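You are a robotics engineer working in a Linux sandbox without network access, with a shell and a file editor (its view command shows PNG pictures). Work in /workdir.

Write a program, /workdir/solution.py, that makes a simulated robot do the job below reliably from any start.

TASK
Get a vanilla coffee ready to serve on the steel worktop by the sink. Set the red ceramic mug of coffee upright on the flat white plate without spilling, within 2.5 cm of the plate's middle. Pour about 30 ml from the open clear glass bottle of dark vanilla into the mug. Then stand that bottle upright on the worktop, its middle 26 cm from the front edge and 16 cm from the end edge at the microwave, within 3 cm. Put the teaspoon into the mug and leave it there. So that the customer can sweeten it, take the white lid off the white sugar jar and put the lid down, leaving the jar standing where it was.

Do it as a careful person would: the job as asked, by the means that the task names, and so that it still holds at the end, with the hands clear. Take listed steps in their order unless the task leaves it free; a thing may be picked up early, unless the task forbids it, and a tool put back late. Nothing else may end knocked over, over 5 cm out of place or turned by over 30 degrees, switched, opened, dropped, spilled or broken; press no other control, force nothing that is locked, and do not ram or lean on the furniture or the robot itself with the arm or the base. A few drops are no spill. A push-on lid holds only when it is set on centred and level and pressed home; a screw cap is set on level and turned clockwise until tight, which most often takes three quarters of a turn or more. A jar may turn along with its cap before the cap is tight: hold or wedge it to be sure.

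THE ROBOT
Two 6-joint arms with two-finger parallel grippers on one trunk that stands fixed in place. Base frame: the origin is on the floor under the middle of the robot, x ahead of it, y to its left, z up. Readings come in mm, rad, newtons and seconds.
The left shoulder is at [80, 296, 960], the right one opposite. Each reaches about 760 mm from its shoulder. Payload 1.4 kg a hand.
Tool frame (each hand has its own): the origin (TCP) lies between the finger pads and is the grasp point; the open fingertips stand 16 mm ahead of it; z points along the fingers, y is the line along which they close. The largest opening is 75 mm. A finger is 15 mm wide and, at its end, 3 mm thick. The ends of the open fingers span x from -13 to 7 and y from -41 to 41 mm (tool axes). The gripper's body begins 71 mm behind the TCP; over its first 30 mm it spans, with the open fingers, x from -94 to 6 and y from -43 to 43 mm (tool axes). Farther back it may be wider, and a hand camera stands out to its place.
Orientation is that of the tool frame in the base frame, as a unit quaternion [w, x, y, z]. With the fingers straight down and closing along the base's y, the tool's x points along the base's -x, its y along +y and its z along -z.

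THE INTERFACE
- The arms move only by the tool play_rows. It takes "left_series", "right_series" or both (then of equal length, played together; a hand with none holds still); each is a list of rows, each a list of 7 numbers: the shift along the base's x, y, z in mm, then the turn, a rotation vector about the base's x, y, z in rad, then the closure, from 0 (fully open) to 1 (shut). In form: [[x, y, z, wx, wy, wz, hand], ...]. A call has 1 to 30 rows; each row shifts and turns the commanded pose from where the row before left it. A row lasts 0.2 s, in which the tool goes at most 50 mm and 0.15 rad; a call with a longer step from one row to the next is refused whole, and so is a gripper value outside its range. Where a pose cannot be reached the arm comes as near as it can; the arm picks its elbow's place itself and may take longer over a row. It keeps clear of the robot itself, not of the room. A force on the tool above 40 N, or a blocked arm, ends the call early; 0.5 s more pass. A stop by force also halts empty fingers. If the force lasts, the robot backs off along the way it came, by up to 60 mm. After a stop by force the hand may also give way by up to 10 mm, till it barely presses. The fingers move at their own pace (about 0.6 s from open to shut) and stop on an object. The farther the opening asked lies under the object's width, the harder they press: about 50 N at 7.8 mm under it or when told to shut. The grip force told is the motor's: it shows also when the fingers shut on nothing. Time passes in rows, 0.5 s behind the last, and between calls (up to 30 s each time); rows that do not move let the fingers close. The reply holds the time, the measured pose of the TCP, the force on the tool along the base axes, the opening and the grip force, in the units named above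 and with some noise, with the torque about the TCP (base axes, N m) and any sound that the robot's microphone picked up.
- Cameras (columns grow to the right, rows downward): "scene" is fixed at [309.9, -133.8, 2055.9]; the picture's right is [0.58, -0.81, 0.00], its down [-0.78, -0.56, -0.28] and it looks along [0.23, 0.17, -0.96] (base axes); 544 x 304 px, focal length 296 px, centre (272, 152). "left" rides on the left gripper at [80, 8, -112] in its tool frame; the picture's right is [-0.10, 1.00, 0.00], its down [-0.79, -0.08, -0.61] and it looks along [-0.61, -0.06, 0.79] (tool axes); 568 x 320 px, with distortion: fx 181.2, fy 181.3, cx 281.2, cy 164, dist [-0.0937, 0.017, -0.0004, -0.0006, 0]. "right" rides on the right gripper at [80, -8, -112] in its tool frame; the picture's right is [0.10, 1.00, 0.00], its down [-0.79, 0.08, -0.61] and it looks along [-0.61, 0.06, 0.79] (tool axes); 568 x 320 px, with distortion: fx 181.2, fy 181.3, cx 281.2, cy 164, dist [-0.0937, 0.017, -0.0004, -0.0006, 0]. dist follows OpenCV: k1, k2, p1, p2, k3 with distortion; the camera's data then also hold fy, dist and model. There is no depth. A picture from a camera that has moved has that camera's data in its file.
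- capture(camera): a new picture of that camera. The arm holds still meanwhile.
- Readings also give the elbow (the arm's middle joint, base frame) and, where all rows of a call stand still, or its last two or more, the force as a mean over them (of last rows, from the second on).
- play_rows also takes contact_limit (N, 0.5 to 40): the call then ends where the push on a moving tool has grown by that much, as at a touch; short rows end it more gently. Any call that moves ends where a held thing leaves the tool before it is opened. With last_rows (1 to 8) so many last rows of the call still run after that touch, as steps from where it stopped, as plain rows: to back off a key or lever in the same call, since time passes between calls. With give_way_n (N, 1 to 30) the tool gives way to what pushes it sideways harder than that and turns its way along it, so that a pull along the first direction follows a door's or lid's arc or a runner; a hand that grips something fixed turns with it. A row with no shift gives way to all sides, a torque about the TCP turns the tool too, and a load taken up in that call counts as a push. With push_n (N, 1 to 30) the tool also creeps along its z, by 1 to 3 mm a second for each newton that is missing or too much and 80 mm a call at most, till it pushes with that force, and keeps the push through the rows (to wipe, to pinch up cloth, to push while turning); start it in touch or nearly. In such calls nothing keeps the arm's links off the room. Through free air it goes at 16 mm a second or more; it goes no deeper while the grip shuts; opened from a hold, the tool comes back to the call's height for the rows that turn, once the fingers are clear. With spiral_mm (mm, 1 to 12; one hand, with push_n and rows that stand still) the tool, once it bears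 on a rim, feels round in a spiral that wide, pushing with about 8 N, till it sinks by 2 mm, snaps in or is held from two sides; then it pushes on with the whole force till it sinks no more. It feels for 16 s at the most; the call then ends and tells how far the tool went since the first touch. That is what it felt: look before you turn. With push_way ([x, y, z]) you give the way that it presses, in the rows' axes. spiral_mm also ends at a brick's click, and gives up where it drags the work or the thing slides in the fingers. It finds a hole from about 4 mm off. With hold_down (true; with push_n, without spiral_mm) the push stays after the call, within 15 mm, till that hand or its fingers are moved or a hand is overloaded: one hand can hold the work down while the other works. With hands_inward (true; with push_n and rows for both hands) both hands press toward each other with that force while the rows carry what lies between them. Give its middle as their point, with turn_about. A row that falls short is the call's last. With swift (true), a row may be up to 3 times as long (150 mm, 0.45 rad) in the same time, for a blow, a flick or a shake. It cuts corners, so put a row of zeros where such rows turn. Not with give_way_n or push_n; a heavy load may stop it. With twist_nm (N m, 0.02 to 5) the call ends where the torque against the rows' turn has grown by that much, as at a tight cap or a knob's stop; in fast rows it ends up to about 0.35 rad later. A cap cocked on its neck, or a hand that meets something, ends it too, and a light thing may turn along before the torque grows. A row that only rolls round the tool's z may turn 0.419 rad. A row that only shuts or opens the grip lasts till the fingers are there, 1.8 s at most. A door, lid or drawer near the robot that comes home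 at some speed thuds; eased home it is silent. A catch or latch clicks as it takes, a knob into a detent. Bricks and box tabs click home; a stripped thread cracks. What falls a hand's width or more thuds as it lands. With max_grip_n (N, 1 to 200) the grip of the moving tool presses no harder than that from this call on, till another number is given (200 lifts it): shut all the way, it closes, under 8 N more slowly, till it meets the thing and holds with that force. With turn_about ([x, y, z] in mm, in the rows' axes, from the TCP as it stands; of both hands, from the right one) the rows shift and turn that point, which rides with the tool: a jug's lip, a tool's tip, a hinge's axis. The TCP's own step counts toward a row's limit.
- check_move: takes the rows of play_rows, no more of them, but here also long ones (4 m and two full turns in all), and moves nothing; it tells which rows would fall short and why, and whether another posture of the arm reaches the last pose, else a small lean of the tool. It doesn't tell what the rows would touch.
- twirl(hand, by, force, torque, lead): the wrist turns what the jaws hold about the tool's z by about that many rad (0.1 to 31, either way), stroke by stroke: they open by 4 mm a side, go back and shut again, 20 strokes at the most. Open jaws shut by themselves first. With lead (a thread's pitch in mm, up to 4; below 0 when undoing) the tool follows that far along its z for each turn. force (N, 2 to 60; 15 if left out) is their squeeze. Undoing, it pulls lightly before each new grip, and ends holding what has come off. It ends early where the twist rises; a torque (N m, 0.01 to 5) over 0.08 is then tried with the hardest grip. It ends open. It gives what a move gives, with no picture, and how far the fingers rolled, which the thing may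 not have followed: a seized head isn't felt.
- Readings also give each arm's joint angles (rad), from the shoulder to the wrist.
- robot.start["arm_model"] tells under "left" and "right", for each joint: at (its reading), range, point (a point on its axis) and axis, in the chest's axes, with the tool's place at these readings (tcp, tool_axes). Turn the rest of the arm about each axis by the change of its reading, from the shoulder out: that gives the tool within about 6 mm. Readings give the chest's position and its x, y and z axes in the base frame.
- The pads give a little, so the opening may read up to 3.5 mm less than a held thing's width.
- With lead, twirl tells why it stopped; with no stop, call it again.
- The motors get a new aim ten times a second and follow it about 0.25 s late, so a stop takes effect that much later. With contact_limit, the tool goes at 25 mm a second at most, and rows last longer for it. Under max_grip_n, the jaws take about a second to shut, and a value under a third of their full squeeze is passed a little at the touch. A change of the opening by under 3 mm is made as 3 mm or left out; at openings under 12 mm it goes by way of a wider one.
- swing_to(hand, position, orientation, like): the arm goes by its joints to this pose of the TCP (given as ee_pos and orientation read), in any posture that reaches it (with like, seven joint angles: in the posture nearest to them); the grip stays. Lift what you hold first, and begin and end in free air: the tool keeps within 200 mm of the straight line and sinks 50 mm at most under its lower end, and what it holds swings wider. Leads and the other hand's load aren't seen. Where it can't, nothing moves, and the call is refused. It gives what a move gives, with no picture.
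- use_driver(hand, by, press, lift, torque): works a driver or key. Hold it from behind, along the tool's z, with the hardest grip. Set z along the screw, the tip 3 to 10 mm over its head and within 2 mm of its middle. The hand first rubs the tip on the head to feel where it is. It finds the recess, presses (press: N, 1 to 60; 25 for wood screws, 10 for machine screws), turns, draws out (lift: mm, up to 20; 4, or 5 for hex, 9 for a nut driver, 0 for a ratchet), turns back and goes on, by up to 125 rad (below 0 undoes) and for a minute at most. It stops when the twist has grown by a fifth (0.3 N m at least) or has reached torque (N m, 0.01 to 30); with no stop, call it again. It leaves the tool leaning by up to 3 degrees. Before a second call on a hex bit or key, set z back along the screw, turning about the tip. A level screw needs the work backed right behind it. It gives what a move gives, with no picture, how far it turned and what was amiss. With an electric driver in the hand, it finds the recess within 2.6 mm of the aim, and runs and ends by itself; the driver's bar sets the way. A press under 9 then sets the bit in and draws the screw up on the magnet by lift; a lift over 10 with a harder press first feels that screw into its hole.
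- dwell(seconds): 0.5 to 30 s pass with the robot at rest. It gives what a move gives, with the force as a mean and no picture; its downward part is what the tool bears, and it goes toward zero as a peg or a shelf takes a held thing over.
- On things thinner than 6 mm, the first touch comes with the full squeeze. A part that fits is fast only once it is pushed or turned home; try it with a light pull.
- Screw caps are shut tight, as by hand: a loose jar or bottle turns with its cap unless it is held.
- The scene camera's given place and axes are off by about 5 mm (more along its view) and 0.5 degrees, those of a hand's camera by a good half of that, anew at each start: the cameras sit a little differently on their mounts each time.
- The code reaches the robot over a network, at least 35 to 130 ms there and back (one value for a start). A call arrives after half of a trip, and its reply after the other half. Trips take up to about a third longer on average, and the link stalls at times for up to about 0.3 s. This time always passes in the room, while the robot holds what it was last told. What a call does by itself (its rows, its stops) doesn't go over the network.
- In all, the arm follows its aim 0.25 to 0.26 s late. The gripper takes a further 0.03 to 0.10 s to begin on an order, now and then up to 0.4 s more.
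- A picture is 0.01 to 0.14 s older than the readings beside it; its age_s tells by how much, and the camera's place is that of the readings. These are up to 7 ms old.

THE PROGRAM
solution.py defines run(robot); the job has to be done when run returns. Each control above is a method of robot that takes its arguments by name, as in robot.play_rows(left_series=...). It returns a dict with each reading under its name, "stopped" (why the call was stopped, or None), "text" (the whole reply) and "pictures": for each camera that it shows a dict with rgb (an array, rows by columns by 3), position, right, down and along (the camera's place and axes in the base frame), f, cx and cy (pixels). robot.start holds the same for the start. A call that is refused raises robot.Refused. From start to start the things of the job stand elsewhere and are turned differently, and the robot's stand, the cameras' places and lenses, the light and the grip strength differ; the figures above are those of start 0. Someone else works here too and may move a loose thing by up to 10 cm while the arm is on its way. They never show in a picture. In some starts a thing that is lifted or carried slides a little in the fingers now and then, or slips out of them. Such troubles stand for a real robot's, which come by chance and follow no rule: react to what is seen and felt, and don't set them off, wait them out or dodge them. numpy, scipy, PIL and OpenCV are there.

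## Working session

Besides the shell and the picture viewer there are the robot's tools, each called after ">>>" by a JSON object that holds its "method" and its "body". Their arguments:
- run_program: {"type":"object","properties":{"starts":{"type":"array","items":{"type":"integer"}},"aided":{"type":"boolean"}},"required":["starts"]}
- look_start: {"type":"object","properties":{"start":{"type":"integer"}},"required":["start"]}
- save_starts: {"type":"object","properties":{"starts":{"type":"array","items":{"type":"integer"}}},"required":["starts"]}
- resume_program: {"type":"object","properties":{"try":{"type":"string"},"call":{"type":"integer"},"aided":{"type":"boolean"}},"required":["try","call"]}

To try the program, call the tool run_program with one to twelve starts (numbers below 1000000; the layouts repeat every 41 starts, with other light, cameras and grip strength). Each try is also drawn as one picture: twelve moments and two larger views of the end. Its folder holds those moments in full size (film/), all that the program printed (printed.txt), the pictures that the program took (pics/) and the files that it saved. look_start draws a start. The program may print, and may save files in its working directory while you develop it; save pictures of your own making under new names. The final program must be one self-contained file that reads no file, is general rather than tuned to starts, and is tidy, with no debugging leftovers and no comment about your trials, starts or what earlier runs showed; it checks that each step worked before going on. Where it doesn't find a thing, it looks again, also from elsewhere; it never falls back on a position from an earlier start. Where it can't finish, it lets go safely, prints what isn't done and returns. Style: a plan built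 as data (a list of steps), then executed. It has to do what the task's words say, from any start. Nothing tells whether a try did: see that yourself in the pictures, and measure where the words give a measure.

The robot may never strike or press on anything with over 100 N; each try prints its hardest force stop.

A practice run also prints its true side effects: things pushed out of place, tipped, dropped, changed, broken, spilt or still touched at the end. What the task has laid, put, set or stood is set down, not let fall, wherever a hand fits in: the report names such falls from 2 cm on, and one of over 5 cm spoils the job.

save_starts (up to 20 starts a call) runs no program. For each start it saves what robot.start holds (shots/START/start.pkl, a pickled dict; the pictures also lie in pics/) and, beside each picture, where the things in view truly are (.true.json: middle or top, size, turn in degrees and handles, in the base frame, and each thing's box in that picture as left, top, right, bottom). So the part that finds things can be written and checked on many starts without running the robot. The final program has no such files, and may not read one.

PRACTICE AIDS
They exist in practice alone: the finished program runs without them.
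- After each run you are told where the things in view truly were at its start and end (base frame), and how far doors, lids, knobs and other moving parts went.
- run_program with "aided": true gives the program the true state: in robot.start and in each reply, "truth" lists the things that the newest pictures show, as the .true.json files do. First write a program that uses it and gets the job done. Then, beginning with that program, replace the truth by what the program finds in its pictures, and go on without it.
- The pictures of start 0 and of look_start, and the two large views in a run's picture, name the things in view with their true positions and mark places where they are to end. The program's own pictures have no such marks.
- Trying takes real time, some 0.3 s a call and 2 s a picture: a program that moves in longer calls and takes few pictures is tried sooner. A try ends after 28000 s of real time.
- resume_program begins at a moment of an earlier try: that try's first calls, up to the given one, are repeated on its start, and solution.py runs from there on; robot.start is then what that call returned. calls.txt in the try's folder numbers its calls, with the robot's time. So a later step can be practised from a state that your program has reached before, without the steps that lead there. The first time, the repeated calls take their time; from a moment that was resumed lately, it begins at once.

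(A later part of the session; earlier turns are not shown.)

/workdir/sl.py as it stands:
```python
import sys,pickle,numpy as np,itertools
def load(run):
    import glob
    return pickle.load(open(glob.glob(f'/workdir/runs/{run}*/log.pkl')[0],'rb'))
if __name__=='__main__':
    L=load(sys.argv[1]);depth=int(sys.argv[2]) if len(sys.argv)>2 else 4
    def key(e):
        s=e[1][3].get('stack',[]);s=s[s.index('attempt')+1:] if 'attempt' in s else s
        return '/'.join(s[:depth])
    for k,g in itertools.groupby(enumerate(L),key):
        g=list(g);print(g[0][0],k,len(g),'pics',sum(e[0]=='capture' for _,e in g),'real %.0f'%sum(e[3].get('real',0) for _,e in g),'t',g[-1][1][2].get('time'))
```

```bash
cd /workdir; cat src/e_plan.py
```

```text
# ---------------------------------------------------------------- keeping clear

COMFORT, TIGHT = 25.0, 6.0      # clearance that is ample, and the least that is accepted
NO_WAY = -1000.0                # the merit of what cannot be done
HOME = (25, -35, 90, 82, -20, 12)       # the left arm's joints when it is out of the way


def mirrored(side, joints):
    """The left arm's joints, for either arm."""
    sign = SIDES[side]
    return np.array(joints, float) * (sign, 1, 1, 1, sign, sign)


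def fittings(corner):
    """Boxes around the room's fittings as (low corner, high corner); the first is the worktop."""
    front, end = corner
    far = 3000
    return np.array([((front - 5, -far, 0), (far, far, TOP)),
                     ((front + 80, -far, 0), (far, end - 775, TOP + 6)),            # sink's rim
                     ((front + 300, end - 1120, 0), (far, end - 980, TOP + 380)),   # tap
                     ((front, -far, 0), (far, end - 1350, TOP + 300)),              # beyond the sink
                     ((front - 40, end + 15, 0), (far, far, TOP + 15)),             # trolley
                     ((front + 135, end + 90, 0), (far, far, TOP + 230)),           # microwave
                     ((front + 590, -far, 0), (far, far, far)),                     # wall
                     ((-far, -far, 0), (140, far, 905)),                            # robot's stand
                     ((-far, -40, 0), (0, 40, far))], np.float32)                   # its mast


def box_gap(points, box):
    outside = [np.maximum(low - values, values - high) for values, low, high in zip(points, *box)]
    return np.sqrt(sum(np.maximum(gap, 0) ** 2 for gap in outside)) + np.minimum(np.max(outside, 0), 0)


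def post_gap(points, post):
    x, y, top, radius = post
    beside, above = np.sqrt((points[0] - x) ** 2 + (points[1] - y) ** 2) - radius, points[2] - top
    return np.where((beside > 0) & (above > 0), np.sqrt(beside ** 2 + above ** 2), np.maximum(beside, above))


def ball_gaps(balls, others):
    """For each set of balls, its least distance from the other balls."""
    gaps = cdist(balls[..., :3].reshape(-1, 3), others[:, :3]) - others[:, 3]
    return (gaps.min(1).reshape(balls.shape[:-1]) - balls[..., 3]).min(-1)


def sight_gaps(eyes, targets, balls):
    """For each eye, by how much the balls miss its lines of sight to the targets."""
    lines = targets - eyes[:, None]
    lengths = norm(lines, axis=-1, keepdims=True)
    toward = balls[..., :3] - eyes[:, None]
    along = (lines / lengths) @ toward.swapaxes(-1, -2)
    nearest = np.clip(along, 0, lengths)
    squares = (toward ** 2).sum(-1)[:, None] - 2 * nearest * along + nearest ** 2
    return (np.sqrt(np.maximum(squares, 0)) - balls[..., None, :, 3]).min((1, 2), initial=1e3)


def posts_of(world, skip):
    """Upright cylinders around all things but the named one."""
    posts = [placed(thing.pose, thing.shape.posts()) for thing in world.things.values() if thing.name != skip]
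    if "mug" in world.things:
        posts.append(placed(world.things["mug"].pose, HANDLE_POSTS))
    return np.vstack(posts).astype(np.float32)


class Space:
    """The room that one arm has with this opening and load.

    In planning a thing's handling, skip names it: it does not count, and an idle arm is at home.
    """

    def __init__(self, world, arm, opening, load=NO_BALLS, skip=None):
        self.world, self.arm, self.opening, self.load = world, arm, opening, load
        self.boxes, self.posts = fittings(world.corner), posts_of(world, skip)
        other = world.other(arm)
        idle = skip and other.held in (None, skip)
        self.others = arm_balls(other.side, mirrored(other.side, HOME), WIDEST) if idle else other.balls()

    def gaps(self, joints, touching=True):
        """The clearance at each set of joints; fingers and load may be touching the worktop."""
        balls = arm_balls(self.arm.side, joints, self.opening, self.load)
        *points, radii = np.moveaxis(balls, -1, 0).astype(np.float32)
        over = 2 * (box_gap(points, self.boxes[0]) - radii)
        if touching:
            over = over[:, len(finger_balls(0)):balls.shape[1] - len(self.load)]
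        gaps = np.full_like(radii, 1e3)
        for box in self.boxes[1:]:
            gaps = np.minimum(gaps, box_gap(points, box))
        for post in self.posts:
            gaps = np.minimum(gaps, post_gap(points, post))
        return np.min([(gaps - radii).min(1), over.min(1), ball_gaps(balls, self.others)], axis=0)

    def comfort(self, poses):
        """For tool poses, the lesser of clearance and room in the joints."""
        joints, room = solve_joints(self.arm.side, poses, self.arm.offsets)
        comfort = np.where(room > 0.3, np.minimum(TIGHT + 2 * room, COMFORT), NO_WAY)
        within = np.flatnonzero(comfort > 0)
        for start in range(0, len(within), 400):
            part = within[start:start + 400]
            comfort[part] = np.minimum(comfort[part], self.gaps(joints[part]))
        return comfort

    def merit(self, ways):
        """How good each row of tool poses is: its least comfort, less a toll for a bent wrist."""
        joints, room = solve_joints(self.arm.side, ways, self.arm.offsets)
        comfort = np.where((room > 0.3).all(-1), COMFORT, NO_WAY)
        for index in range(ways.shape[-3]):
            alive = comfort >= TIGHT
            comfort[alive] = np.minimum(comfort[alive], self.comfort(ways[alive][:, index]))
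        toll = np.abs(joints[..., 4:]).mean(-2) @ (0.04, 0.01)
        return np.where(comfort >= TIGHT, comfort - toll, NO_WAY)


def route(start, goal, nodes, scale, clearance, wanted, dislike):
    """The best way from start to goal through some of the nodes, as closely spaced states."""
    least = np.clip(clearance(np.array([start, goal])).min(), -20, TIGHT) - 2

    def leg(first, second):
        return np.linspace(first, second, int(norm((second - first) * scale) / 12) + 3)[1:]

    def toll(gaps):
        return 1 + 8 * np.maximum(1 - gaps / wanted, 0) ** 2

    def cheapest(nodes, neighbours):
        """The nodes of the cheapest way from the first to the last; legs are tested as they come up."""
        lengths = cdist(nodes * scale, nodes * scale)
        near = lengths <= np.sort(lengths, axis=0)[min(neighbours, len(nodes) - 1)]
        plain = (near | near.T) * (lengths * (1 + np.add.outer(dislike(nodes), dislike(nodes)) / 2) + 20)
        tolls, tested = toll(np.maximum(clearance(nodes), 0)) / 2, set()
        costs = plain * np.add.outer(tolls, tolls)
        for _ in range(400):
            before, way = dijkstra(csr_array(costs), indices=0, return_predecessors=True)[1], [len(nodes) - 1]
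            while way[0] > 0:
                way.insert(0, before[way[0]])
            if way[0] < 0:
                break
            untested = set(zip(way, way[1:])) - tested
            if not untested:
                return nodes[way]
            tested |= untested
            for pair in untested:
                gaps = clearance(leg(*nodes[list(pair)])[:-1])
                costs[pair] = plain[pair] * toll(gaps).mean() * (gaps.min() > least)
        raise Trouble("no free way was found")

    if clearance(leg(start, goal)).min() > wanted:
        return leg(start, goal)
    way = cheapest(np.vstack([start, nodes[clearance(nodes) > TIGHT + 4][:600], goal]), 20)
    way = cheapest(way, len(way))
    return np.vstack([leg(*pair) for pair in zip(way, way[1:])])


def scattered(start, goal, spread, count):
    """Random states around the way from start to goal."""
    random = np.random.default_rng(0)
    return (start + np.clip(random.uniform(-0.3, 1.3, (count, 1)), 0, 1) * (goal - start)
            + random.normal(size=(count, len(spread))) * spread * random.uniform(0.1, 1.3, (count, 1)))


def ways_out(tool):
    """Steps upward and backward from a tool's pose, which help a route out of a tight place."""
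    back, up = combos((0, 30, 70, 120), (0, 25, 60, 110, 170))
    radial = bearing(*origin(tool)[:2])
    return np.vstack([columns(-back * cos(angle), -back * sin(angle), up)[1:]
                      for angle in (bearing(*tool[:2, 2]), radial)])


def free_route(space, goal):
    """Joints along a way for an arm that is free to turn its hand."""
    arm = space.arm
    exits = [solve_joints(arm.side, shift(*ways_out(tool).T) @ tool)[0]
             for tool in (arm.pose, tool_pose(arm.side, goal))]
    nodes = np.clip(np.vstack(exits + [scattered(arm.joints, goal, (15, 22, 22, 25, 20, 20), 900)]),
                    LOWEST + arm.offsets + (2, 2, 20, 2, 2, 2), HIGHEST + arm.offsets - (2, 2, 15, 2, 2, 2))
    return route(arm.joints, goal, nodes, np.array([8, 7, 7, 4, 3, 2]),
                 partial(space.gaps, touching=False), 50, lambda joints: np.zeros(len(joints)))


def level_route(space, goal):
    """Tool poses along a low way on which the held thing stays upright, to a pose of the tool."""
    arm, radius = space.arm, SHAPES[space.arm.held].radius
    grasp = turn(2, -heading(arm.grasp.tool)) @ arm.grasp.tool
    ends = (arm.wanted, goal)
    first, last = (np.append(origin(tool @ inv(grasp)), heading(tool)) for tool in ends)
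    floor = min(first[2], last[2])

    def tools(states):
        return shift(*states.T[:3]) @ turn(2, states.T[3]) @ grasp

    def clearance(states):
        """It counts as tight wherever the thing would not land on bare worktop if it slipped."""
        x, y = states.T[:2]
        bare = ball_gaps(columns(x, y, 0, radius)[:, None], space.posts * (1, 1, 0, 1))
        bare = bare * space.world.on_worktop(x, y, radius + 5)
        return np.minimum(space.comfort(tools(states)), np.maximum(bare, TIGHT + 4.5))

    nodes = np.vstack([state + columns(*ways_out(tool).T, 0) for state, tool in zip((first, last), ends)]
                      + [scattered(first, last, (120, 120, 130, 25), 2000)])
    nodes[:, 2] = np.maximum(nodes[:, 2], floor)
    return tools(route(first, last, nodes, np.array([1, 1, 1, 2]), clearance, 22,
                       lambda states: (states[:, 2] - floor) / 50))


# ---------------------------------------------------------------- ways to hold the things

@dataclass(frozen=True, eq=False)
class Grasp:
    """How a hand takes a thing; the poses are the tool's, in the thing's frame."""
    tool: np.ndarray
    standoff: np.ndarray    # where the last look is taken and the straight approach begins
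    lifted: np.ndarray      # where the thing is lifted to, and lowered from
    opening: float
    width: tuple            # the least and the most that the shut fingers may read
    cost: float
    all_round: bool = True  # whether it fits from any side

    def moved(self, pose):
        return replace(self, tool=pose @ self.tool, standoff=pose @ self.standoff, lifted=pose @ self.lifted)

    def way(self):
        return np.concatenate([straight(self.tool, self.standoff, 4), [self.lifted]])


def side_grasp(pitch, height, ahead, back, up, width, cost, opening=WIDEST, lift=22):
    """Takes a round thing from its side, with its axis so far ahead of the TCP."""
    tool = shift(-ahead, 0, height) @ aimed(0, pitch)
    nod = max(0.55 * (height - 90) - pitch, 0)      # lets the camera see the thing down to its foot
    standoff = shift(-ahead - back - 1.3 * nod, 0, height + up) @ aimed(0, pitch + nod)
    return Grasp(tool, standoff, shift(-15 * (pitch < 15), 0, lift) @ tool, opening, width, cost)


def rim_grasp(pitch, depth, side, cost):
    """Pinches the mug's wall, one finger inside but well above the coffee."""
    chord = depth / np.tan(np.radians(pitch)) + 13 * sin(pitch)
    width = 39 - np.sqrt(35.5 ** 2 - chord ** 2 / 4)
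    corner = shift(chord / 2 - 13 * sin(pitch), side * (39 - width / 2), MUG_RIM - depth)
    tool = corner @ aimed(0, pitch) @ shift(-7, 0, -16)
    return Grasp(tool, shift(-45, 0, 55) @ tool, shift(z=28) @ tool, width + 22, (1.5, width + 8), cost)


def handle_grasp(pitch, cost):
    """Pinches the upper bow of the mug's handle; the mug may sag, so it is carried higher."""
    tool = shift(63, 0, 63) @ aimed(180, pitch)
    return Grasp(tool, shift(50, 0, 25) @ tool, shift(z=50) @ tool, 50, (4, 22), cost, False)


def spoon_grasp(pitch, yaw, along, cost):
    """Takes the spoon's handle with the fingertips on the worktop; at yaw 180 the bowl is behind."""
    tool = shift(-along) @ turn(2, yaw) @ shift(3 - 9 * (pitch > 75)) @ aimed(0, pitch) @ shift(-7, 0, -16)
    return Grasp(tool, shift(z=45) @ tool @ shift(z=-15), shift(z=28) @ tool, 30, (1.5, 15), cost, False)


HOLDING = side_grasp(18, 69, 3, 62, 8, (39, 63), 0)      # by the jar's waist
POURING = [side_grasp(pitch, height, 0, back, up, (42, 54), cost + (up > 50))
           for pitch, height, cost in ((22, 65, 0), (28, 58, 1), (17, 75, 2), (13, 83, 4))
           for back, up in ((65, 12), (35, 105))]
AT_FULL_STRETCH = [side_grasp(pitch, height, ahead, 55, 5, (34, 54), 5 + ahead / 2)
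                   for pitch, height in ((10, 89), (3, 105)) for ahead in (0, 8, 15, 21)]
BY_THE_NECK = [side_grasp(pitch, height, ahead, 50 * cos(pitch), 50 * sin(abs(pitch)), (18, 32), cost, 55)
               for pitch, height, ahead, cost in ((60, 153, 0, 3), (45, 150, 0, 3), (30, 148, 0, 4),
                                                  (10, 146, 3, 6), (-6, 143, 4, 8), (-6, 143, 12, 12))]
GRASPS = {
    "mug": [rim_grasp(pitch, depth, side, cost) for side in (-1, 1)
            for pitch, depth, cost in ((50, 24, 0), (65, 24, 1), (35, 22, 2), (25, 20, 6))] +
           [handle_grasp(24, 18)],
    "bottle": POURING + AT_FULL_STRETCH + BY_THE_NECK,
    "spoon": [spoon_grasp(pitch, yaw, 85, cost) for yaw in (180, 0)
              for pitch, cost in ((90, 0), (80, 0), (70, 1), (55, 2), (42, 4))] +
             [spoon_grasp(70, 180, 100, 5), spoon_grasp(64, 180, 101, 6)],
    "jar": [HOLDING],
    "open jar": [HOLDING],
    "lid": [side_grasp(pitch, 19, 0, 66, 25, (58, 70), cost, lift=42) for pitch, cost in ((50, 0), (42, 1), (60, 1))],
}
SPINS = turn(2, np.arange(0, 360, 7.5))
SPUN = np.add.outer(range(len(SPINS)), range(len(SPINS))) % len(SPINS)      # two spins in a row
UNSPUN = np.where(np.arange(len(SPINS)), NO_WAY, COMFORT)       # merits that allow no spin


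def load_balls(name, tool):
    """The balls of a held thing in the tool frame, given the tool's pose in the thing's."""
    balls = SHAPES[name].balls()
    return placed(inv(tool), np.vstack([balls, HANDLE_BALLS]) if name == "mug" else balls)


# ---------------------------------------------------------------- choosing how to do it

Choice = namedtuple("Choice", "merit arm grasp")
Pouring = namedtuple("Pouring", "merit tools lookout")      # tools: the poses for given tilts
TILTS = np.array([0, 30, 55, 75, 90, 108])      # of the bottle, from upright to emptied
RISES = (0, 60, 120)                            # how much higher it may have to begin tipping
RIM_CLEARANCE = 112                             # the spoon's rise from the mug's floor to over its rim


def blend(first, second):
    """The merit of doing two things: mostly that of the worse one."""
    return 0.85 * np.minimum(first, second) + 0.15 * np.maximum(first, second)


def possible(merit):
    return merit > NO_WAY / 10


def reach(world, name, poses, arm, grasp):
    """How well a hand can take or leave a thing, at each of its poses and with each spin."""
    ways = poses[..., None, None, :, :] @ SPINS[:, None] @ grasp.way()
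    return Space(world, arm, grasp.opening, skip=name).merit(ways)


def takings(world, name):
    """The hands and grasps that can take a thing where it is, with their merits by spin."""
    for arm, grasp in product(world.arms.values(), GRASPS[name]):
        merits = reach(world, name, world.things[name].pose, arm, grasp)
        merits = merits if grasp.all_round else np.minimum(merits, UNSPUN)
        if possible(merits.max()):
            yield merits, arm, grasp


def choose(world, name, use):
    """The best hand and grasp to take a thing; use tells their merit for what is to follow."""
    best = Choice(NO_WAY, None, None)
    for merits, arm, grasp in takings(world, name):
        merits = blend(merits, use(arm, grasp)) - grasp.cost
        if merits.max() > best.merit:
            best = Choice(merits.max(), arm, grasp.moved(SPINS[merits.argmax()]))
    return best


def miss_of(name, poses, goal):
    """How far poses leave a thing from a goal; the mug's middle counts with and without its handle."""
    return np.maximum(apart(poses, goal), apart(poses @ shift(19 * (name == "mug")), goal))


def standings(world, name, goal, arm, grasp):
    """The merits of poses at or near a goal, for each spin of the grasp, and those poses."""
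    x, y = combos(*[(-14, -7, 0, 7, 14)] * 2)
    poses = goal @ shift(x, y)[:, None] @ SPINS
    excess = miss_of(name, poses, goal) - miss_of(name, poses, goal).min()
    near = excess.min(1) < 7.5
    merits = reach(world, name, poses[near, 0], arm, grasp)[:, SPUN].swapaxes(0, 1)
    merits = np.where(excess[near] < 7.5, merits - 0.7 * excess[near], NO_WAY)
    return merits.reshape(len(SPINS), -1), poses[near].reshape(-1, 4, 4)


def free_spots(world, name, pose):
    """Poses on the worktop, the nearest first, and by spin a toll for how cramped a thing is there."""
    posts, margin = SHAPES[name].posts(), 8 if name == "spoon" else 20
    x, y = combos(np.arange(world.corner[0] + SHAPES[name].radius + margin + 7, 800, 30),
                  world.corner[1] - np.arange(0, 800, 30))
    spots = shift(x, y, TOP) @ turn(2, bearing(*pose[:2, 0]))
    spots = spots[np.argsort(apart(spots, pose))]
    own = placed(spots[:, None] @ SPINS, np.vstack([posts, HANDLE_POSTS]) if name == "mug" else posts)
    busy = np.vstack([world.kept_free] + [arm.balls() for arm in world.arms.values() if arm.held not in (None, name)])
    taken = np.vstack([posts_of(world, name), busy[busy[:, 2] < TOP + 100]])
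    gaps = ball_gaps(own * (1, 1, 0, 1), taken * (1, 1, 0, 1))
    inside, well_inside = (world.on_worktop(own[..., 0], own[..., 1], own[..., 3] + least).all(-1)
                           for least in (margin, 35))
    tolls = np.where((gaps > 25) & inside, 3 * ~well_inside + np.maximum(45 - gaps, 0) / 10, -NO_WAY)
    some = np.flatnonzero(possible(-tolls).any(1))[:200 if name == "spoon" else 140]
    return spots[some], tolls[some]


def relay(world, name, pose, firsts, use):
    """Where best to set a thing down, after one of the first takings, so as to take it anew for a use."""
    spots, tolls = free_spots(world, name, pose)
    at_spots = cache(partial(reach, world, name, spots))

    def onward(use):
        best = np.full(tolls.shape, NO_WAY)
        for arm, grasp in product(world.arms.values(), GRASPS[name]):
            if possible(worth := np.max(use(arm, grasp))):
                merits = at_spots(arm, grasp)
                merits = merits.max(1, keepdims=True) if grasp.all_round else merits
                best = np.maximum(best, blend(merits, worth) - grasp.cost)
        return best - tolls

    there, direct = np.full(tolls.shape, NO_WAY), onward(use)
    for merits, arm, grasp in firsts:
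        there = np.maximum(there, blend(merits, at_spots(arm, grasp)[:, SPUN]).max(2) - grasp.cost)
    merits = blend(there, direct)
    if merits.max() < 5:        # it may go better by way of two places
        merits = np.maximum(merits, blend(there, onward(lambda *how: blend(at_spots(*how), direct).max())) - 6)
    spot, spin = np.unravel_index(np.argmax(merits - apart(spots, pose)[:, None] / 100), merits.shape)
    return merits[spot, spin], spots[spot] @ SPINS[spin]


def pour_tools(mug, grasp, facing, side, rise, tilt):
    """Tool poses that tip the bottle over the mug toward a side of the hand, which keeps facing one way."""
    tipped = (turn(1, tilt) @ turn(2, side - heading(grasp.tool))
              @ shift(z=-SHAPES["bottle"].height) @ grasp.tool)
    back = np.interp(tilt, TILTS, (132, 62, 16, 13, 12, 10))
    up = np.interp(tilt, TILTS, (100, 105, 82, 66, 57, 52)) + rise * np.interp(tilt, (20, 55), (1, 0))
    way = facing - bearing(tipped[..., 0, 2], tipped[..., 1, 2])
    return shift(*origin(mug)) @ turn(2, way) @ shift(-back, 0, MUG_RIM + up) @ tipped


def lookouts(world, arm, tried):
    """Postures in which the arm's camera looks into the mug: merits, joints, eyes and targets."""
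    yaw, pitch, roll, across, down, distance = np.random.default_rng(0).uniform(
        (-110, -10, -118, -1.15, -0.55, 140), (110, 90, 118, 1.15, 0.55, 400), (120000, 6)).T
    cameras = aimed(yaw, pitch, roll) @ arm.mount
    rays = np.einsum("nij,nj->ni", cameras[:, :3, :3], columns(across, down, 1))
    rays /= norm(rays, axis=1, keepdims=True)
    mug = origin(world.things["mug"].pose)
    cameras[:, :3, 3] = mug + (0, 0, MUG_RIM) - distance[:, None] * rays
    steep = np.degrees(np.arctan2(45 - distance * rays[:, 2], 34 + distance * norm(rays[:, :2], axis=1)))
    merits = COMFORT - (distance - 140) / 18 - ((steep - 51) / 4) ** 2
    merits -= 8 * sum(norm(origin(cameras) - eye, axis=1) < 60 for eye in tried)
    joints, room = solve_joints(arm.side, cameras @ inv(arm.mount), arm.offsets)
    good = np.flatnonzero((steep > 41) & (steep < 60) & (room > 3))[:1500]
    good = good[Space(world, arm, WIDEST, skip="bottle").gaps(joints[good], touching=False) > 20]
    far_wall = np.array([(34, 0, 50), (28, 20, 50), (28, -20, 50), (35, 0, 70.0)])
    targets = placed(shift(*mug) @ turn(2, bearing(*rays[good, :2].T)), far_wall)
    hands = arm_balls(arm.side, joints[good], WIDEST)[:, :len(finger_balls(0)) + 12]
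    clear = sight_gaps(origin(cameras[good]), targets, hands) > 10
    return merits[good][clear], joints[good][clear], origin(cameras[good])[clear], targets[clear]


def plan_pour(world, watching, arm, grasp):
    """The best way to pour so that the stream misses the fingers and the other hand can watch."""
    best, watcher, mug = Pouring(NO_WAY, None, None), world.other(arm), world.things["mug"].pose
    views, postures, eyes, targets = watching[watcher]
    if grasp.tool[2, 3] > 90 or norm(grasp.tool[:2, 3]) > 9 or not len(views):
        return best
    ways = np.array(combos(np.arange(-100, 101, 10), (-76, -68, -58, -45, 45, 58, 68, 76), RISES))
    tools = pour_tools(mug, grasp, *ways[..., None], TILTS)
    space = Space(world, arm, 50, load_balls("bottle", grasp.tool), "bottle")
    merits = space.merit(tools) - ways[2] / 40 - np.maximum(np.abs(ways[1]) - 58, 0) / 3
    merits[merits < merits.reshape(-1, len(RISES)).max(1).repeat(len(RISES))] = NO_WAY
    for index in np.argsort(-merits):
        some = np.flatnonzero(blend(merits[index], views) > best.merit + 1)
        if not possible(merits[index]) or not len(some):
            break
        balls = arm_balls(arm.side, solve_joints(arm.side, tools[index])[0], 50, space.load)
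        sight = sight_gaps(eyes[some], targets[some], balls[2:].reshape(-1, 4))
        scores = np.where(sight > 6, views[some] - np.maximum(16 - sight, 0), NO_WAY)
        first = np.argsort(-scores)[:40]
        gaps = ball_gaps(arm_balls(watcher.side, postures[some[first]], WIDEST), balls.reshape(-1, 4))
        scores = blend(merits[index], np.where(gaps > 20, scores[first] - np.maximum(35 - gaps, 0) / 2, NO_WAY))
        if scores.max() > best.merit:
            best = Pouring(scores.max(), partial(pour_tools, mug, grasp, *ways[:, index]),
                           postures[some[first][scores.argmax()]])
    return best


def leaning(way, lean, spin):
    """The spoon's pose in the mug's frame, its tip on the floor and its handle leaning that way."""
    return (turn(2, way) @ shift(z=MUG_FLOOR + 44) @ turn(1, lean) @ turn(2, spin)
            @ shift(z=-44 / cos(lean)) @ turn(1, 90) @ shift(-22, 0, -10))


def dippings(world, arm, grasp):
    """The merits of putting the spoon into the mug in many poses, and those poses."""
    way, lean, spin = combos(np.arange(0, 360, 15), (8, 16, 24), np.arange(0, 360, 20))
    spoons = shift(*origin(world.things["mug"].pose)) @ leaning(way, lean, spin)
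    tools = spoons @ grasp.tool
    ways = np.stack([tools, shift(z=RIM_CLEARANCE / 2) @ tools, shift(z=RIM_CLEARANCE) @ tools,
                     spoons @ grasp.standoff], 1)
    return Space(world, arm, grasp.opening, skip="spoon").merit(ways), spoons


def plan_opening(world, jar):
    """Where one hand is to stand the jar and hold it, how it takes it, and how the other takes its lid."""
    places = np.concatenate([[jar], free_spots(world, "jar", jar)[0]])
    count = len(SPINS)
    best = (NO_WAY,)
    for holder, grasp in product(world.arms.values(), GRASPS["lid"]):
        puller, grasp = world.other(holder), grasp.moved(shift(z=LID_SEAT))
        holds = reach(world, "jar", places, holder, HOLDING)
        pulls = reach(world, "jar", places, puller, grasp)
        holds[1:] = blend(holds[1:], holds[0].max()) - apart(places[1:], jar)[:, None] / 50 - 10
        for across in count // 2 + np.arange(-2, 3):
            merits = blend(holds, np.roll(pulls, -across, 1)) - grasp.cost - (across - count // 2) ** 2
            place, spin = np.unravel_index(merits.argmax(), merits.shape)
            first = SPINS[holds[0].argmax() if place else spin]
            if merits.max() > best[0]:
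                best = (merits.max(), places[place] @ SPINS[spin] @ inv(first),
                        Choice(merits.max(), holder, HOLDING.moved(first)),
                        Choice(merits.max(), puller, grasp.moved(first @ SPINS[across])))
    if not possible(best[0]):
        raise Trouble("the two hands cannot meet at the jar")
    return best[1:]
```

```bash
cd /workdir; cat src/f_job.py src/z_dev.py
```

```text
# ---------------------------------------------------------------- handling things

VIEWPOINTS = ((10, 0, 62, 83, -35, 38), (-35, 8, 60, 83, 20, -25))
OTHER_VIEWPOINTS = ((-5, 22, 85, 80, -25, 25), (-25, 25, 88, 80, 10, -10))
BYSTANDERS = {"soap", "bowl", "cap"}


class Hands:
    """Finds, takes, carries and sets down things with either arm."""

    def __init__(self, robot):
        readings = dict(robot.start)
        self.arms = {side: Arm(robot, side, readings) for side in SIDES}
        self.world = World(robot, self.arms)
        self.jar = "jar"            # the sugar jar's name: "open jar" once its lid is off
        self.lost = set()           # what has left the fingers without being set down
        self.wall = None            # how the bottle looked from the hand that took it
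        self.first_places = {}      # where each thing stood when it was first touched

    def in_sight(self, name):
        return name in self.world.things and self.world.things[name].seen

    def place_of(self, name):
        if not self.in_sight(name):
            raise Trouble(f"the {name} is not in sight")
        return self.world.things[name].pose

    def sought(self):
        held = {arm.held for arm in self.arms.values()}
        return ({"plate", "mug", "bottle", "spoon", self.jar} | self.lost) - held

    def missing(self):
        return sorted(name for name in self.sought() if not self.in_sight(name))

    def knows_places(self):
        return not self.missing()

    def survey(self):
        """Looks over the worktop from several viewpoints, and from more if something is missing."""
        world = self.world
        if world.things:
            self.clear_hands()
        else:
            for arm in self.arms.values():
                rise = straight(arm.pose, shift(z=1110 - arm.pose[2, 3]) @ arm.pose, 5)[1:]
                arm.follow(np.vstack([solve_joints(arm.side, rise)[0], mirrored(arm.side, HOME)]))
        world.views = [world.take(camera) for camera in world.cameras]
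        for viewpoints in (VIEWPOINTS, OTHER_VIEWPOINTS):
            for arm in self.arms.values():
                for joints in viewpoints:
                    arm.follow(mirrored(arm.side, joints))
                    world.views.append(world.take(arm.side))
                arm.follow(mirrored(arm.side, HOME))
            world.find_all(self.sought() | BYSTANDERS)
            if self.knows_places():
                return
        raise Trouble("not found: " + ", ".join(self.missing()))

    def proceed(self, arm, way, pace, toward):
        """Follows joints; on the way toward a thing it stops to see that this is still in place."""
        places = origin(tool_pose(arm.side, way))
        stops = [np.argmax(norm(places - places[-1], axis=1) < left) for left in (170, 80) if toward]
        for part in filter(len, np.split(way, stops)):
            arm.follow(part, pace)
            self.steady(arm, 5 if arm.grasp and (part[-1] == way[-1]).all() else 10)
            if toward and self.world.look("scene" if arm.held else arm.side, toward):
                raise Trouble("something has been moved")

    def travel(self, arm, joints, toward=None):
        way = free_route(Space(self.world, arm, max(arm.opening, arm.gap), arm.load), joints)
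        self.proceed(arm, way, 0.5 if arm.held else 0.85, toward)

    def carry(self, arm, tool, toward=None):
        """Goes to a tool pose with the held thing low and upright."""
        if not arm.pull or arm.held_pose[2, 3] < TOP + 12:
            self.lift(arm)
        tools = level_route(Space(self.world, arm, arm.opening, arm.load), tool)
        self.proceed(arm, solve_joints(arm.side, tools)[0], 0.35, toward)

    def feel(self, arm):
        if arm.held and not arm.feels_thing():
            raise Trouble(f"the {arm.held} has left the fingers")

    def steady(self, arm, within):
        """Lets the hand come to rest; what it holds has to be there still, and to hang free."""
        self.feel(arm)
        arm.settle(within)
        if arm.held and arm.held_pose[2, 3] < TOP + 70 and arm.pose[2, 3] > arm.wanted[2, 3] + within + 1:
            arm.relax()
            self.note_slide(arm, arm.held_pose[2, 3] - TOP)

    def note_slide(self, arm, slide):
        """Allows for how far the held thing has slid down; more than a little calls for a new plan."""
        if abs(slide) > 8:
            arm.grasp = arm.grasp.moved(shift(z=slide))
            raise Trouble(f"the {arm.held} has slid in the fingers")

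    def close_on(self, name, choice):
        """Brings the chosen hand to a thing and shuts it; tells the thing's pose as the hand saw it."""
        merit, arm, grasp = choice
        if not possible(merit):
            raise Trouble(f"no hand can take the {name}")
        arm.gap = grasp.opening
        self.travel(arm, solve_joints(arm.side, self.place_of(name) @ grasp.standoff)[0], name)
        pose = self.world.close_up(self.world.things[name], self.world.latest(arm.side))
        self.first_places.setdefault(name, self.place_of(name))
        arm.grasp = grasp
        _, halfway, there = pose @ straight(grasp.standoff, grasp.tool, 3)
        arm.shift_to(halfway, 0.3)
        arm.settle(3)
        if name == "spoon":
            arm.touch_down(there)
        else:
            arm.shift_to(there, 0.25)
            arm.settle(3)
        arm.grip(0)
        if not arm.feels_thing():
            raise Trouble(f"the fingers have missed the {name}")
        return pose

    def pick(self, name, choice):
        self.close_on(name, choice)
        choice.arm.held = self.world.things.pop(name).name
        self.lost.discard(name)
        if name == "bottle":
            self.wall = self.world.held_wall(choice.arm)
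        self.lift(choice.arm)
        return choice.arm

    def lift(self, arm):
        """Takes the weight of the held thing and raises it a little."""
        arm.pull = SHAPES[arm.held].weight
        arm.shift_to(arm.held_pose @ arm.grasp.lifted, 0.25)
        self.steady(arm, 8)

    def holding(self, name, use):
        """Gets a thing into a hand so that it is fit for a use, if need be by way of a handier place."""
        world, use = self.world, cache(use)
        for arm in self.arms.values():
            if arm.held == name:
                if possible(np.ravel(use(arm, arm.grasp))[0]):
                    return arm
                self.put_aside(arm, use)
        self.clear_hands()
        for relays_left in (2, 1, 0):
            pose, choice = self.place_of(name), choose(world, name, use)
            if choice.merit >= 5 or "jar" in name or not relays_left:
                break
            merit, spot = relay(world, name, pose, takings(world, name), use)
            if not possible(merit) or merit < choice.merit + 5:
                break
            self.set_down(self.pick(name, choose(world, name, partial(reach, world, name, spot))), spot)
            self.review()
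        return self.pick(name, choice)

    def stand(self, name, goal, toward=None):
        """Stands a thing at a goal, turned as is handiest."""
        arm = self.holding(name, lambda *how: standings(self.world, name, goal, *how)[0].max(1))
        merits, poses = standings(self.world, name, goal, arm, arm.grasp)
        self.set_down(arm, poses[merits[0].argmax()], toward)

    def lower(self, arm, goal, toward=None):
        """Carries the held thing to a pose and lowers it until it stands."""
        self.carry(arm, goal @ arm.grasp.lifted, toward)
        if arm.held == "mug":
            self.world.regauge(arm)
        arm.touch_down(goal @ arm.grasp.tool)

    def set_down(self, arm, goal, toward=None):
        self.lower(arm, goal, toward)
        self.let_go(arm, goal)

    def place_aside(self, arm, use=lambda arm, grasp: COMFORT):
        """A place close by for the held thing, where it can be taken anew for a use; None if there is none."""
        merit, spot = relay(self.world, arm.held, arm.held_pose, [(UNSPUN, arm, arm.grasp)], use)
        return spot if possible(merit) else None

    def put_aside(self, arm, *use):
        spot = self.place_aside(arm, *use)
        if spot is None:
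            raise Trouble(f"there is no place for the {arm.held}")
        self.set_down(arm, spot)
        self.review()

    def let_go(self, arm, pose):
        """Opens the fingers and backs away; what was held is taken to be at the pose."""
        arm.relax()
        if arm.held:
            self.world.put(arm.held, pose)
        arm.held = None
        arm.grip(arm.grasp.opening)
        away, arm.grasp = arm.held_pose @ arm.grasp.standoff, None
        arm.shift_to(away, 0.3)

    def landing(self, arm):
        """Where to look first for a thing that has left this hand."""
        pose = arm.held_pose
        if arm.held == "spoon" and apart(pose, self.world.things["mug"].pose) < 35:
            return pose
        return shift(*origin(pose)[:2], TOP) @ turn(2, bearing(*pose[:2, 0]))

    def park(self):
        """Takes the empty hands off whatever they are at, and out of the way."""
        for arm in self.arms.values():
            if arm.grasp and not (arm.held and arm.feels_thing()):
                self.lost |= {arm.held} - {None}
                self.let_go(arm, self.landing(arm))
        for arm in self.arms.values():
            if not arm.held and np.abs(arm.joints - mirrored(arm.side, HOME)).max() > 12:
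                arm.gap = WIDEST
                self.travel(arm, mirrored(arm.side, HOME))

    def review(self):
        """Gets the empty hands out of the way and looks at everything; a lost lid may be on the jar."""
        self.park()
        self.world.look()
        if "lid" in self.lost and self.jar in self.world.things:
            self.jar = self.world.identify(self.jar, ("jar", "open jar"))
            if self.jar == "jar":
                self.lost.remove("lid")
                self.world.things.pop("lid", None)

    def clear_hands(self):
        self.park()
        for arm in self.arms.values():
            if arm.held:
                self.put_aside(arm)


# ---------------------------------------------------------------- the job

VANILLA = 30.0                  # ml
DRIP, FLOW = 5.0, 4.0           # ml that leave the bottle at each dip, and for each further degree
BOTTLE_GOAL = (260, -160)       # from the worktop's corner


class Job(Hands):
    """The steps of the job, each with the test that tells whether it is done."""

    def __init__(self, robot):
        super().__init__(robot)
        self.poured = 0.0
        self.eyes = []      # from where the coffee has been watched

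    def stands_at(self, name, goal, within):
        return self.in_sight(name) and name not in self.lost and miss_of(name, self.place_of(name), goal) < within

    def set_mug(self):
        self.stand("mug", shift(*origin(self.place_of("plate"))[:2], TOP + PLATE_FLOOR), "plate")

    def mug_is_set(self):
        return self.in_sight("plate") and self.stands_at("mug", self.place_of("plate"), 21)

    def pour(self):
        """Takes the bottle to the mug, and the other hand to where its camera sees the coffee."""
        world, mug = self.world, self.place_of("mug")

        def planner():
            watching = {arm: lookouts(world, arm, self.eyes) for arm in self.arms.values()}
            return cache(partial(plan_pour, world, watching))

        def use(arm, grasp):
            onward = reach(world, "bottle", self.bottle_goal(), arm, grasp).max()
            return plan(arm, grasp).merit - 4 * (not possible(onward))
        plan = planner()
        arm = self.holding("bottle", use)
        if self.place_of("mug") is not mug:
            plan = planner()
        watcher, (merit, tools, lookout) = world.other(arm), plan(arm, arm.grasp)
        if not possible(merit):
            raise Trouble("there is no way to pour while the other hand watches")
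        self.carry(arm, tools(0), "mug")
        self.note_slide(arm, slide_between(self.wall, world.held_wall(arm)))
        self.travel(watcher, lookout, "mug")
        self.eyes.append(origin(watcher.pose @ watcher.mount))
        watched = world.close_up(world.things["mug"], world.latest(watcher.side))
        self.dose(arm, tools, lambda: coffee_depths(world.take(watcher.side), watched))

    def dose(self, arm, tools, depths):
        """Tips the bottle ever farther, and back a little after each time to see what has come out."""
        before, earlier, tilt = depths(), self.poured, 70.0
        try:
            arm.slide(tools(np.linspace(0, tilt - 7, 12)), 0.6)
            while self.poured < VANILLA - 4 and tilt < TILTS[-1]:
                arm.settle(8)
                sip = np.clip((VANILLA - DRIP - self.poured) / FLOW, 0.3, 2.25)
                tilt += sip if self.poured > earlier + 3 else 3
                arm.slide(tools(np.array([tilt])), 0.7)
                arm.slide(tools(np.array([tilt - 7])), 1.0)
                self.feel(arm)
                self.poured = earlier + coffee_gain(before, depths())
        finally:
            arm.slide(tools(np.linspace(tilt - 7, 0, 16)), 0.6)
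            self.poured = earlier + coffee_gain(before, depths())

    def is_poured(self):
        return self.poured > VANILLA - 7

    def bottle_goal(self):
        return shift(*(self.world.corner + BOTTLE_GOAL), TOP)

    def stand_bottle(self):
        self.stand("bottle", self.bottle_goal())

    def bottle_stands(self):
        return self.in_sight("bottle") and self.stands_at("bottle", self.bottle_goal(), 18)

    def dip_spoon(self):
        world = self.world
        self.place_of("mug")
        if self.in_sight("spoon"):
            world.bare_rods = world.rods()
        arm = self.holding("spoon", lambda arm, grasp: dippings(world, arm, grasp)[0].max())
        merits, spoons = dippings(world, arm, arm.grasp)
        spoon = spoons[merits.argmax()]
        self.travel(arm, solve_joints(arm.side, shift(z=RIM_CLEARANCE) @ spoon @ arm.grasp.tool)[0], "mug")
        arm.touch_down(spoon @ arm.grasp.tool)
        self.feel(arm)
        if arm.held_pose[2, 3] > spoon[2, 3] + 35:
            raise Trouble("the spoon has not gone into the mug")
        self.let_go(arm, spoon)

    def spoon_is_in(self):
        return self.world.spoon_is_in()

    def open_jar(self):
        """One hand holds the jar down, where both can get at it, and the other takes the lid off."""
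        world = self.world
        self.clear_hands()
        stood = self.place_of("jar")
        place, hold, pull = plan_opening(world, stood)
        holder, puller, carried = hold.arm, pull.arm, apart(place, stood) > 1
        self.close_on("jar", hold)
        if carried:
            holder.held = world.things.pop("jar").name
            world.kept_free = holder.balls()
            self.lower(holder, place)
            holder.relax()
            self.note_slide(holder, holder.held_pose[2, 3] - TOP - 4)
            holder.held = None
            world.put("jar", place, True)
        self.pull_lid(holder, puller, self.close_on("jar", pull))
        puller.held, puller.grasp = "lid", puller.grasp.moved(shift(z=-LID_SEAT))
        del world.things["jar"]
        holder.held = self.jar = "open jar"
        if carried:
            holder.relax()
        else:
            self.let_go(holder, place)

    def pull_lid(self, holder, puller, jar):
        """Pulls at the lid, harder and harder, and lifts it clear of the jar."""
        def spread():
            return puller.pose[2, 3] - holder.pose[2, 3]
        shut = spread()
        self.lost.add("lid")        # until it is felt in the fingers, clear of the jar
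        for force, arm in product((6, 9, 12, 16, 20, 25, 30), (holder, puller)):
            arm.bear(force if arm is puller else -force)
            if "heard: pop" in arm.readings["text"] or spread() > shut + 12:
                break
        puller.pull = SHAPES["lid"].weight
        puller.slide(jar @ puller.grasp.lifted, 0.3)
        puller.settle(10)
        if spread() < shut + 25 or not puller.feels_thing():
            raise Trouble("the lid has not come off in the fingers")
        self.lost.remove("lid")

    def jar_is_open(self):
        return self.jar == "open jar"

    def lay_lid(self):
        arm = self.holding("lid", lambda arm, grasp: COMFORT)
        if self.world.other(arm).held and self.place_aside(arm) is None:
            self.return_jar()
            self.review()
        self.put_aside(arm)

    def lid_lies(self):
        return "lid" in self.world.things and "lid" not in self.lost

    def return_jar(self):
        place = self.first_places["jar"]
        self.world.kept_free = NO_BALLS
        self.set_down(self.holding(self.jar, partial(reach, self.world, self.jar, place)), place)

    def jar_is_back(self):
        return "jar" not in self.first_places or self.stands_at(self.jar, self.first_places["jar"], 20)


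Step = namedtuple("Step", "words do is_done")
PLAN = [
    Step("find the things", Job.survey, Job.knows_places),
    Step("set the mug on the plate", Job.set_mug, Job.mug_is_set),
    Step("pour 30 ml of vanilla into the mug", Job.pour, Job.is_poured),
    Step("stand the bottle in its place", Job.stand_bottle, Job.bottle_stands),
    Step("put the teaspoon into the mug", Job.dip_spoon, Job.spoon_is_in),
    Step("take the lid off the sugar jar", Job.open_jar, Job.jar_is_open),
    Step("put the lid down", Job.lay_lid, Job.lid_lies),
    Step("leave the jar where it was", Job.return_jar, Job.jar_is_back),
]
TRIES = 9


def attempt(robot, job, words, action):
    try:
        action(job)
    except (Trouble, robot.Refused) as trouble:
        print(f"Trouble ({words}): {trouble}")


def run(robot):
    """Works on the first step that is not done, looks at the outcome, and so on to the end."""
    job, tries = Job(robot), Counter()
    while step := next((step for step in PLAN if tries[step] < TRIES and not step.is_done(job)), None):
        tries[step] += 1
        attempt(robot, job, step.words, step.do)
        if step is not PLAN[0]:
            attempt(robot, job, "look at the outcome", Job.review)
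    attempt(robot, job, "let go", Job.clear_hands)
    undone = [step.words for step in PLAN[1:] if not step.is_done(job)]
    print("Not done: " + "; ".join(undone) if undone else "All is done.")


import pickle as _pickle, time as _time, traceback as _tb
class _Recorder:
    def __init__(self, robot):
        self.robot, self.Refused, self.start = robot, robot.Refused, robot.start
        self.log = [("start", {}, self._pack(robot.start), {})]
    def _pack(self, reply):
        out = dict(reply)
        out["pictures"] = {c: {**p, "rgb": cv2.imencode(".png", np.ascontiguousarray(p["rgb"]))[1].tobytes()} for c, p in (reply.get("pictures") or {}).items()}
        return out
    def __getattr__(self, name):
        def call(**kw):
            t = _time.time()
            reply = getattr(self.robot, name)(**kw)
            self.log.append((name, kw, self._pack(reply), dict(_tag(), real=_time.time() - t)))
            return reply
        return call
def _tag():
    import sys
    f = sys._getframe(2); names = []; info = {}
    while f:
        names.append(f.f_code.co_name)
        if f.f_code.co_name == "play" and "self" in f.f_locals:
            a = f.f_locals["self"]
            info.update(side=a.side, aim=np.array(f.f_locals["commands"][-1]), before=np.array(a.command), lead=np.array(a.lead), offsets=a.offsets.copy(),
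                        held=a.held, pull=a.pull, trim=a.trim.copy(), target=np.array(a.target), gap=a.gap,
                        grasp=a.grasp and a.grasp.tool)
        if f.f_code.co_name == "attempt":
            j = f.f_locals["job"]; w = j.world
            info.update(things={n: (t.pose.copy(), t.seen) for n, t in w.things.items()}, corner=w.corner,
                        errors={n: c.errors.copy() for n, c in w.cameras.items()}, poured=j.poured,
                        arms={s: dict(held=a.held, grasp=a.grasp and a.grasp.tool, joints=a.joints, opening=a.opening) for s, a in w.arms.items()})
        if f.f_code.co_name in ("pour", "dose"):
            info.update({k: f.f_locals[k] for k in ("tilt", "watched") if k in f.f_locals})
        f = f.f_back
    info["stack"] = [n for n in names[::-1] if not n.startswith(("<", "_"))]
    return info
_run = run
def run(robot):
    rec = _Recorder(robot); t = _time.time(); c = _time.process_time()
    try:
        _run(rec)
    except Exception:
        print(_tb.format_exc()[-900:])
    finally:
        _pickle.dump(rec.log, open("log.pkl", "wb"))
        print("calls", len(rec.log), "real %.0f cpu %.0f" % (_time.time() - t, _time.process_time() - c))
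```

```bash
cd /workdir; cat ev.py tr.py pv.py ed.py; python ev.py 021_start78 | awk 'NR>1' | tail -150 | head -110
```

```text
"""index of captures / events: python ev.py RUN [substr]"""
from sl import load
import sys,itertools
L=load(sys.argv[1]);sub=sys.argv[2] if len(sys.argv)>2 else ''
def key(e):
    s=e[1][3].get('stack',[]);s=s[s.index('attempt')+1:] if 'attempt' in s else s
    return '/'.join(x[:8] for x in s if x not in('follow','slide','play','call','take','holding','stand','proceed','look','settle','shift_to'))
for k,g in itertools.groupby(enumerate(L),key):
    g=list(g)
    if sub in k: print(g[0][0],k,' '.join((str(i)+e[1]['camera'][0]) if e[0]=='capture' else '.' for i,e in g))
"""trace of calls: python tr.py RUN a b"""
from dv import *
from sl import load
def trace(L,a,b):
    for i,(n,kw,o,t) in list(enumerate(L))[a:b]:
        s=t.get('stack',[]);s=s[s.index('attempt')+2:-1] if 'attempt' in s else s
        s='/'.join(x[:7] for x in s if x not in('follow','glide','slide','stand','holding','call','play'))
        if n=='capture': print(i,s,kw['camera']);continue
        if 'side' not in t: continue
        sd=t['side'];A=Arm.__new__(Arm);A.side=sd;A.readings=o;A.offsets=t['offsets']
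        T=tool_pose(sd,t['target']);P=A.pose;C=tool_pose(sd,t['aim']+A.misreading(t['aim']))
        print(i,s,sd[0],len(kw[sd+'_series']),'P',origin(P).round(),'miss',(origin(P)-origin(T)).round(),rotation_between(T,P).round(),'cmd-P',(origin(C)-origin(P)).round(),'op %.1f'%A.opening,'F',np.round(o[sd+'_contact_force']),'pull',t['pull'],'STOP' if o['stopped'] else '')
if __name__=='__main__': trace(load(sys.argv[1]),int(sys.argv[2]),int(sys.argv[3]))
"""pictures of a run with the world's overlay: python pv.py RUN cols scale idx..."""
from dv import *
import glob
def rl2(run): return rlog(glob.glob(f'/workdir/runs/{run}*/log.pkl')[0].split('/')[-2])
def state(L,i):
    """world and view as they were at call i (a capture)"""
    rd=dict(L[0][2]);arms={s:Arm(None,s,rd) for s in SIDES};f=Feed();w=World(f,arms)
    for n,kw,o,t in L[1:i+1]:
        if n!='capture': rd.update(o)
    n,kw,o,t=L[i]
    for k,c in w.cameras.items(): c.correct(t['errors'][k])
    for s,a in arms.items():
        d=t['arms'][s];a.held=d['held'];a.grasp=None if d['grasp'] is None else Grasp(d['grasp'],None,None,0,(0,99),0)
    w.corner=t['corner']
    for k,(p,s) in t['things'].items(): w.put(k,p,s)
    f.o=o
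    return w,(w.take(kw['camera']) if n=='capture' else None)
def overlay(L,i,scale=1,plain=False):
    w,v=state(L,i);items=[(t.shape,t.pose) for t in w.things.values()]+[(SHAPES[a.held],a.held_pose) for a in w.arms.values() if a.held]
    return np.ascontiguousarray(draw(v,[] if plain else items,scale=scale))
if __name__=='__main__':
    L=rl2(sys.argv[1]);ix=[int(x) for x in sys.argv[4:]]
    cv2.imwrite('v/a.png',mont([overlay(L,abs(i),float(sys.argv[3]),i<0) for i in ix],int(sys.argv[2]),ix))
def sub(path,*pairs):
    s=open('/workdir/'+path).read()
    for a,b in zip(pairs[::2],pairs[1::2]):
        assert s.count(a)==1,(path,a,s.count(a))
        s=s.replace(a,b)
    open('/workdir/'+path,'w').write(s)
def between(path,a,b,new):
    s=open('/workdir/'+path).read();assert s.count(a)==1,(a,s.count(a));i=s.index(a);j=s.index(b,i+1) if b else len(s)
    open('/workdir/'+path,'w').write(s[:i]+new+s[j:])
1 survey . . 3s 4l 5r . 7l . 9l . . 12r . 14r .
16 set_mug/pick/close_on/travel . 17r . 19r . 21r
22 set_mug/pick/close_on . .
24 set_mug/pick/close_on/grip .
25 set_mug/pick/lift .
26 set_mug/set_down/lower/carry . 27s 28l . 30s 31l . 33s 34l 35r
36 set_mug/set_down/lower/regauge 36r
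37 set_mug/set_down/lower/touch_do . . .
40 set_mug/set_down/let_go/relax .
41 set_mug/set_down/let_go/grip .
42 set_mug/set_down/let_go .
43 review/park/travel .
44 review 44s 45l 46r
47 pour/pick/close_on/travel . 48l . 50l . 52l
53 pour/pick/close_on . .
55 pour/pick/close_on/grip .
56 pour/pick/held_wal 56l
57 pour/pick/lift .
58 pour/set_down/lower/carry/lift .
59 pour/set_down/lower/carry .
60 pour/set_down/lower/touch_do . . .
63 pour/set_down/let_go/relax .
64 pour/set_down/let_go/grip .
65 pour/set_down/let_go .
66 pour/review/park/travel .
67 pour/review 67s 68l 69r
70 pour/pick/close_on/travel . 71r 72s . 74r . 76r
77 pour/pick/close_on . .
79 pour/pick/close_on/grip .
80 pour/pick/held_wal 80r
81 pour/pick/lift .
82 pour/carry . . 84s . 86s . 88s
89 pour/held_wal 89r
90 pour/travel . 91l . 93l . 95l
96 pour/dose 96l . . . 100l . . 103l . . 106l . . 109l . . 112l . . 115l . . 118l . . 121l . . 124l . 126l
127 review/park/travel . .
129 review 129s 130l 131r
132 pour/carry . 133s
134 pour/held_wal 134r
135 pour/travel . 136l 137s . 139l . 141l
142 pour/dose 142l . . . 146l . 148l
149 review/park/travel .
150 review 150s 151l 152r
153 pour/carry . 154s . 156s
157 pour/held_wal 157r
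158 pour/travel . 159l . 161l . 163l
164 pour/dose 164l . . . 168l . . 171l . . 174l . . 177l . . 180l . . 183l . . 186l . . 189l . 191l
192 review/park/travel . .
194 review 194s 195l 196r
197 pour/carry . 198s
199 pour/held_wal 199r
200 pour/travel . 201l 202s . 204l 205s . 207l
208 pour/dose 208l . . . 212l . . 215l . . 218l . . 221l . . 224l . . 227l . . 230l . . 233l . . 236l . 238l
239 review/park/travel .
240 review 240s 241l 242r
243 stand_bo/set_down/lower/carry . .
245 stand_bo/set_down/lower/touch_do . .
247 stand_bo/set_down/let_go/relax .
248 stand_bo/set_down/let_go/grip .
249 stand_bo/set_down/let_go .
250 review/park/travel .
251 review 251s 252l 253r
254 dip_spoo/pick/close_on/travel . 255r . 257r . 259r
260 dip_spoo/pick/close_on .
261 dip_spoo/pick/close_on/touch_do . .
263 dip_spoo/pick/close_on/grip .
264 dip_spoo/pick/lift .
265 dip_spoo/set_down/lower/carry .
266 dip_spoo/set_down/lower/touch_do . .
268 dip_spoo/set_down/let_go/relax .
269 dip_spoo/set_down/let_go/grip .
270 dip_spoo/set_down/let_go .
271 dip_spoo/review/park/travel .
272 dip_spoo/review 272s 273l 274r
275 dip_spoo/pick/close_on/travel . 276r . 278r . 280r 281s 282l
283 review/park/travel .
284 review 284s 285l 286r
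287 dip_spoo/pick/close_on/travel . 288r . 290r . 292r
293 dip_spoo/pick/close_on .
294 dip_spoo/pick/close_on/touch_do . .
296 dip_spoo/pick/close_on/grip .
297 dip_spoo/pick/lift .
298 dip_spoo/travel . 299s . 301s . 303s 304l 305r
306 dip_spoo/touch_do . . .
309 dip_spoo/let_go/relax .
310 dip_spoo/let_go/grip .
311 dip_spoo/let_go .
312 review/park/travel .
313 review 313s 314l 315r
316 open_jar/close_on/travel . 317l . 319l . 321l
322 open_jar/close_on . .
324 open_jar/close_on/grip .
325 open_jar/close_on/travel . 326r . 328r . 330r
331 open_jar/close_on . . .
334 open_jar/close_on/grip .
335 open_jar/pull_lid/bear . . . . . . .
342 review/park/let_go/relax .
343 review/park/let_go/grip .
344 review/park/let_go .
345 review/park/let_go/relax .
346 review/park/let_go/grip .
347 review/park/let_go .
348 review/park/travel . .
350 survey/clear_ha/park/travel . . . . . . . .
358 open_jar/clear_ha/park/travel .
359 review/park/travel .
360 open_jar/clear_ha/park/travel .
361 review/park/travel .
362 open_jar/clear_ha/park/travel .
363 review/park/travel .
```

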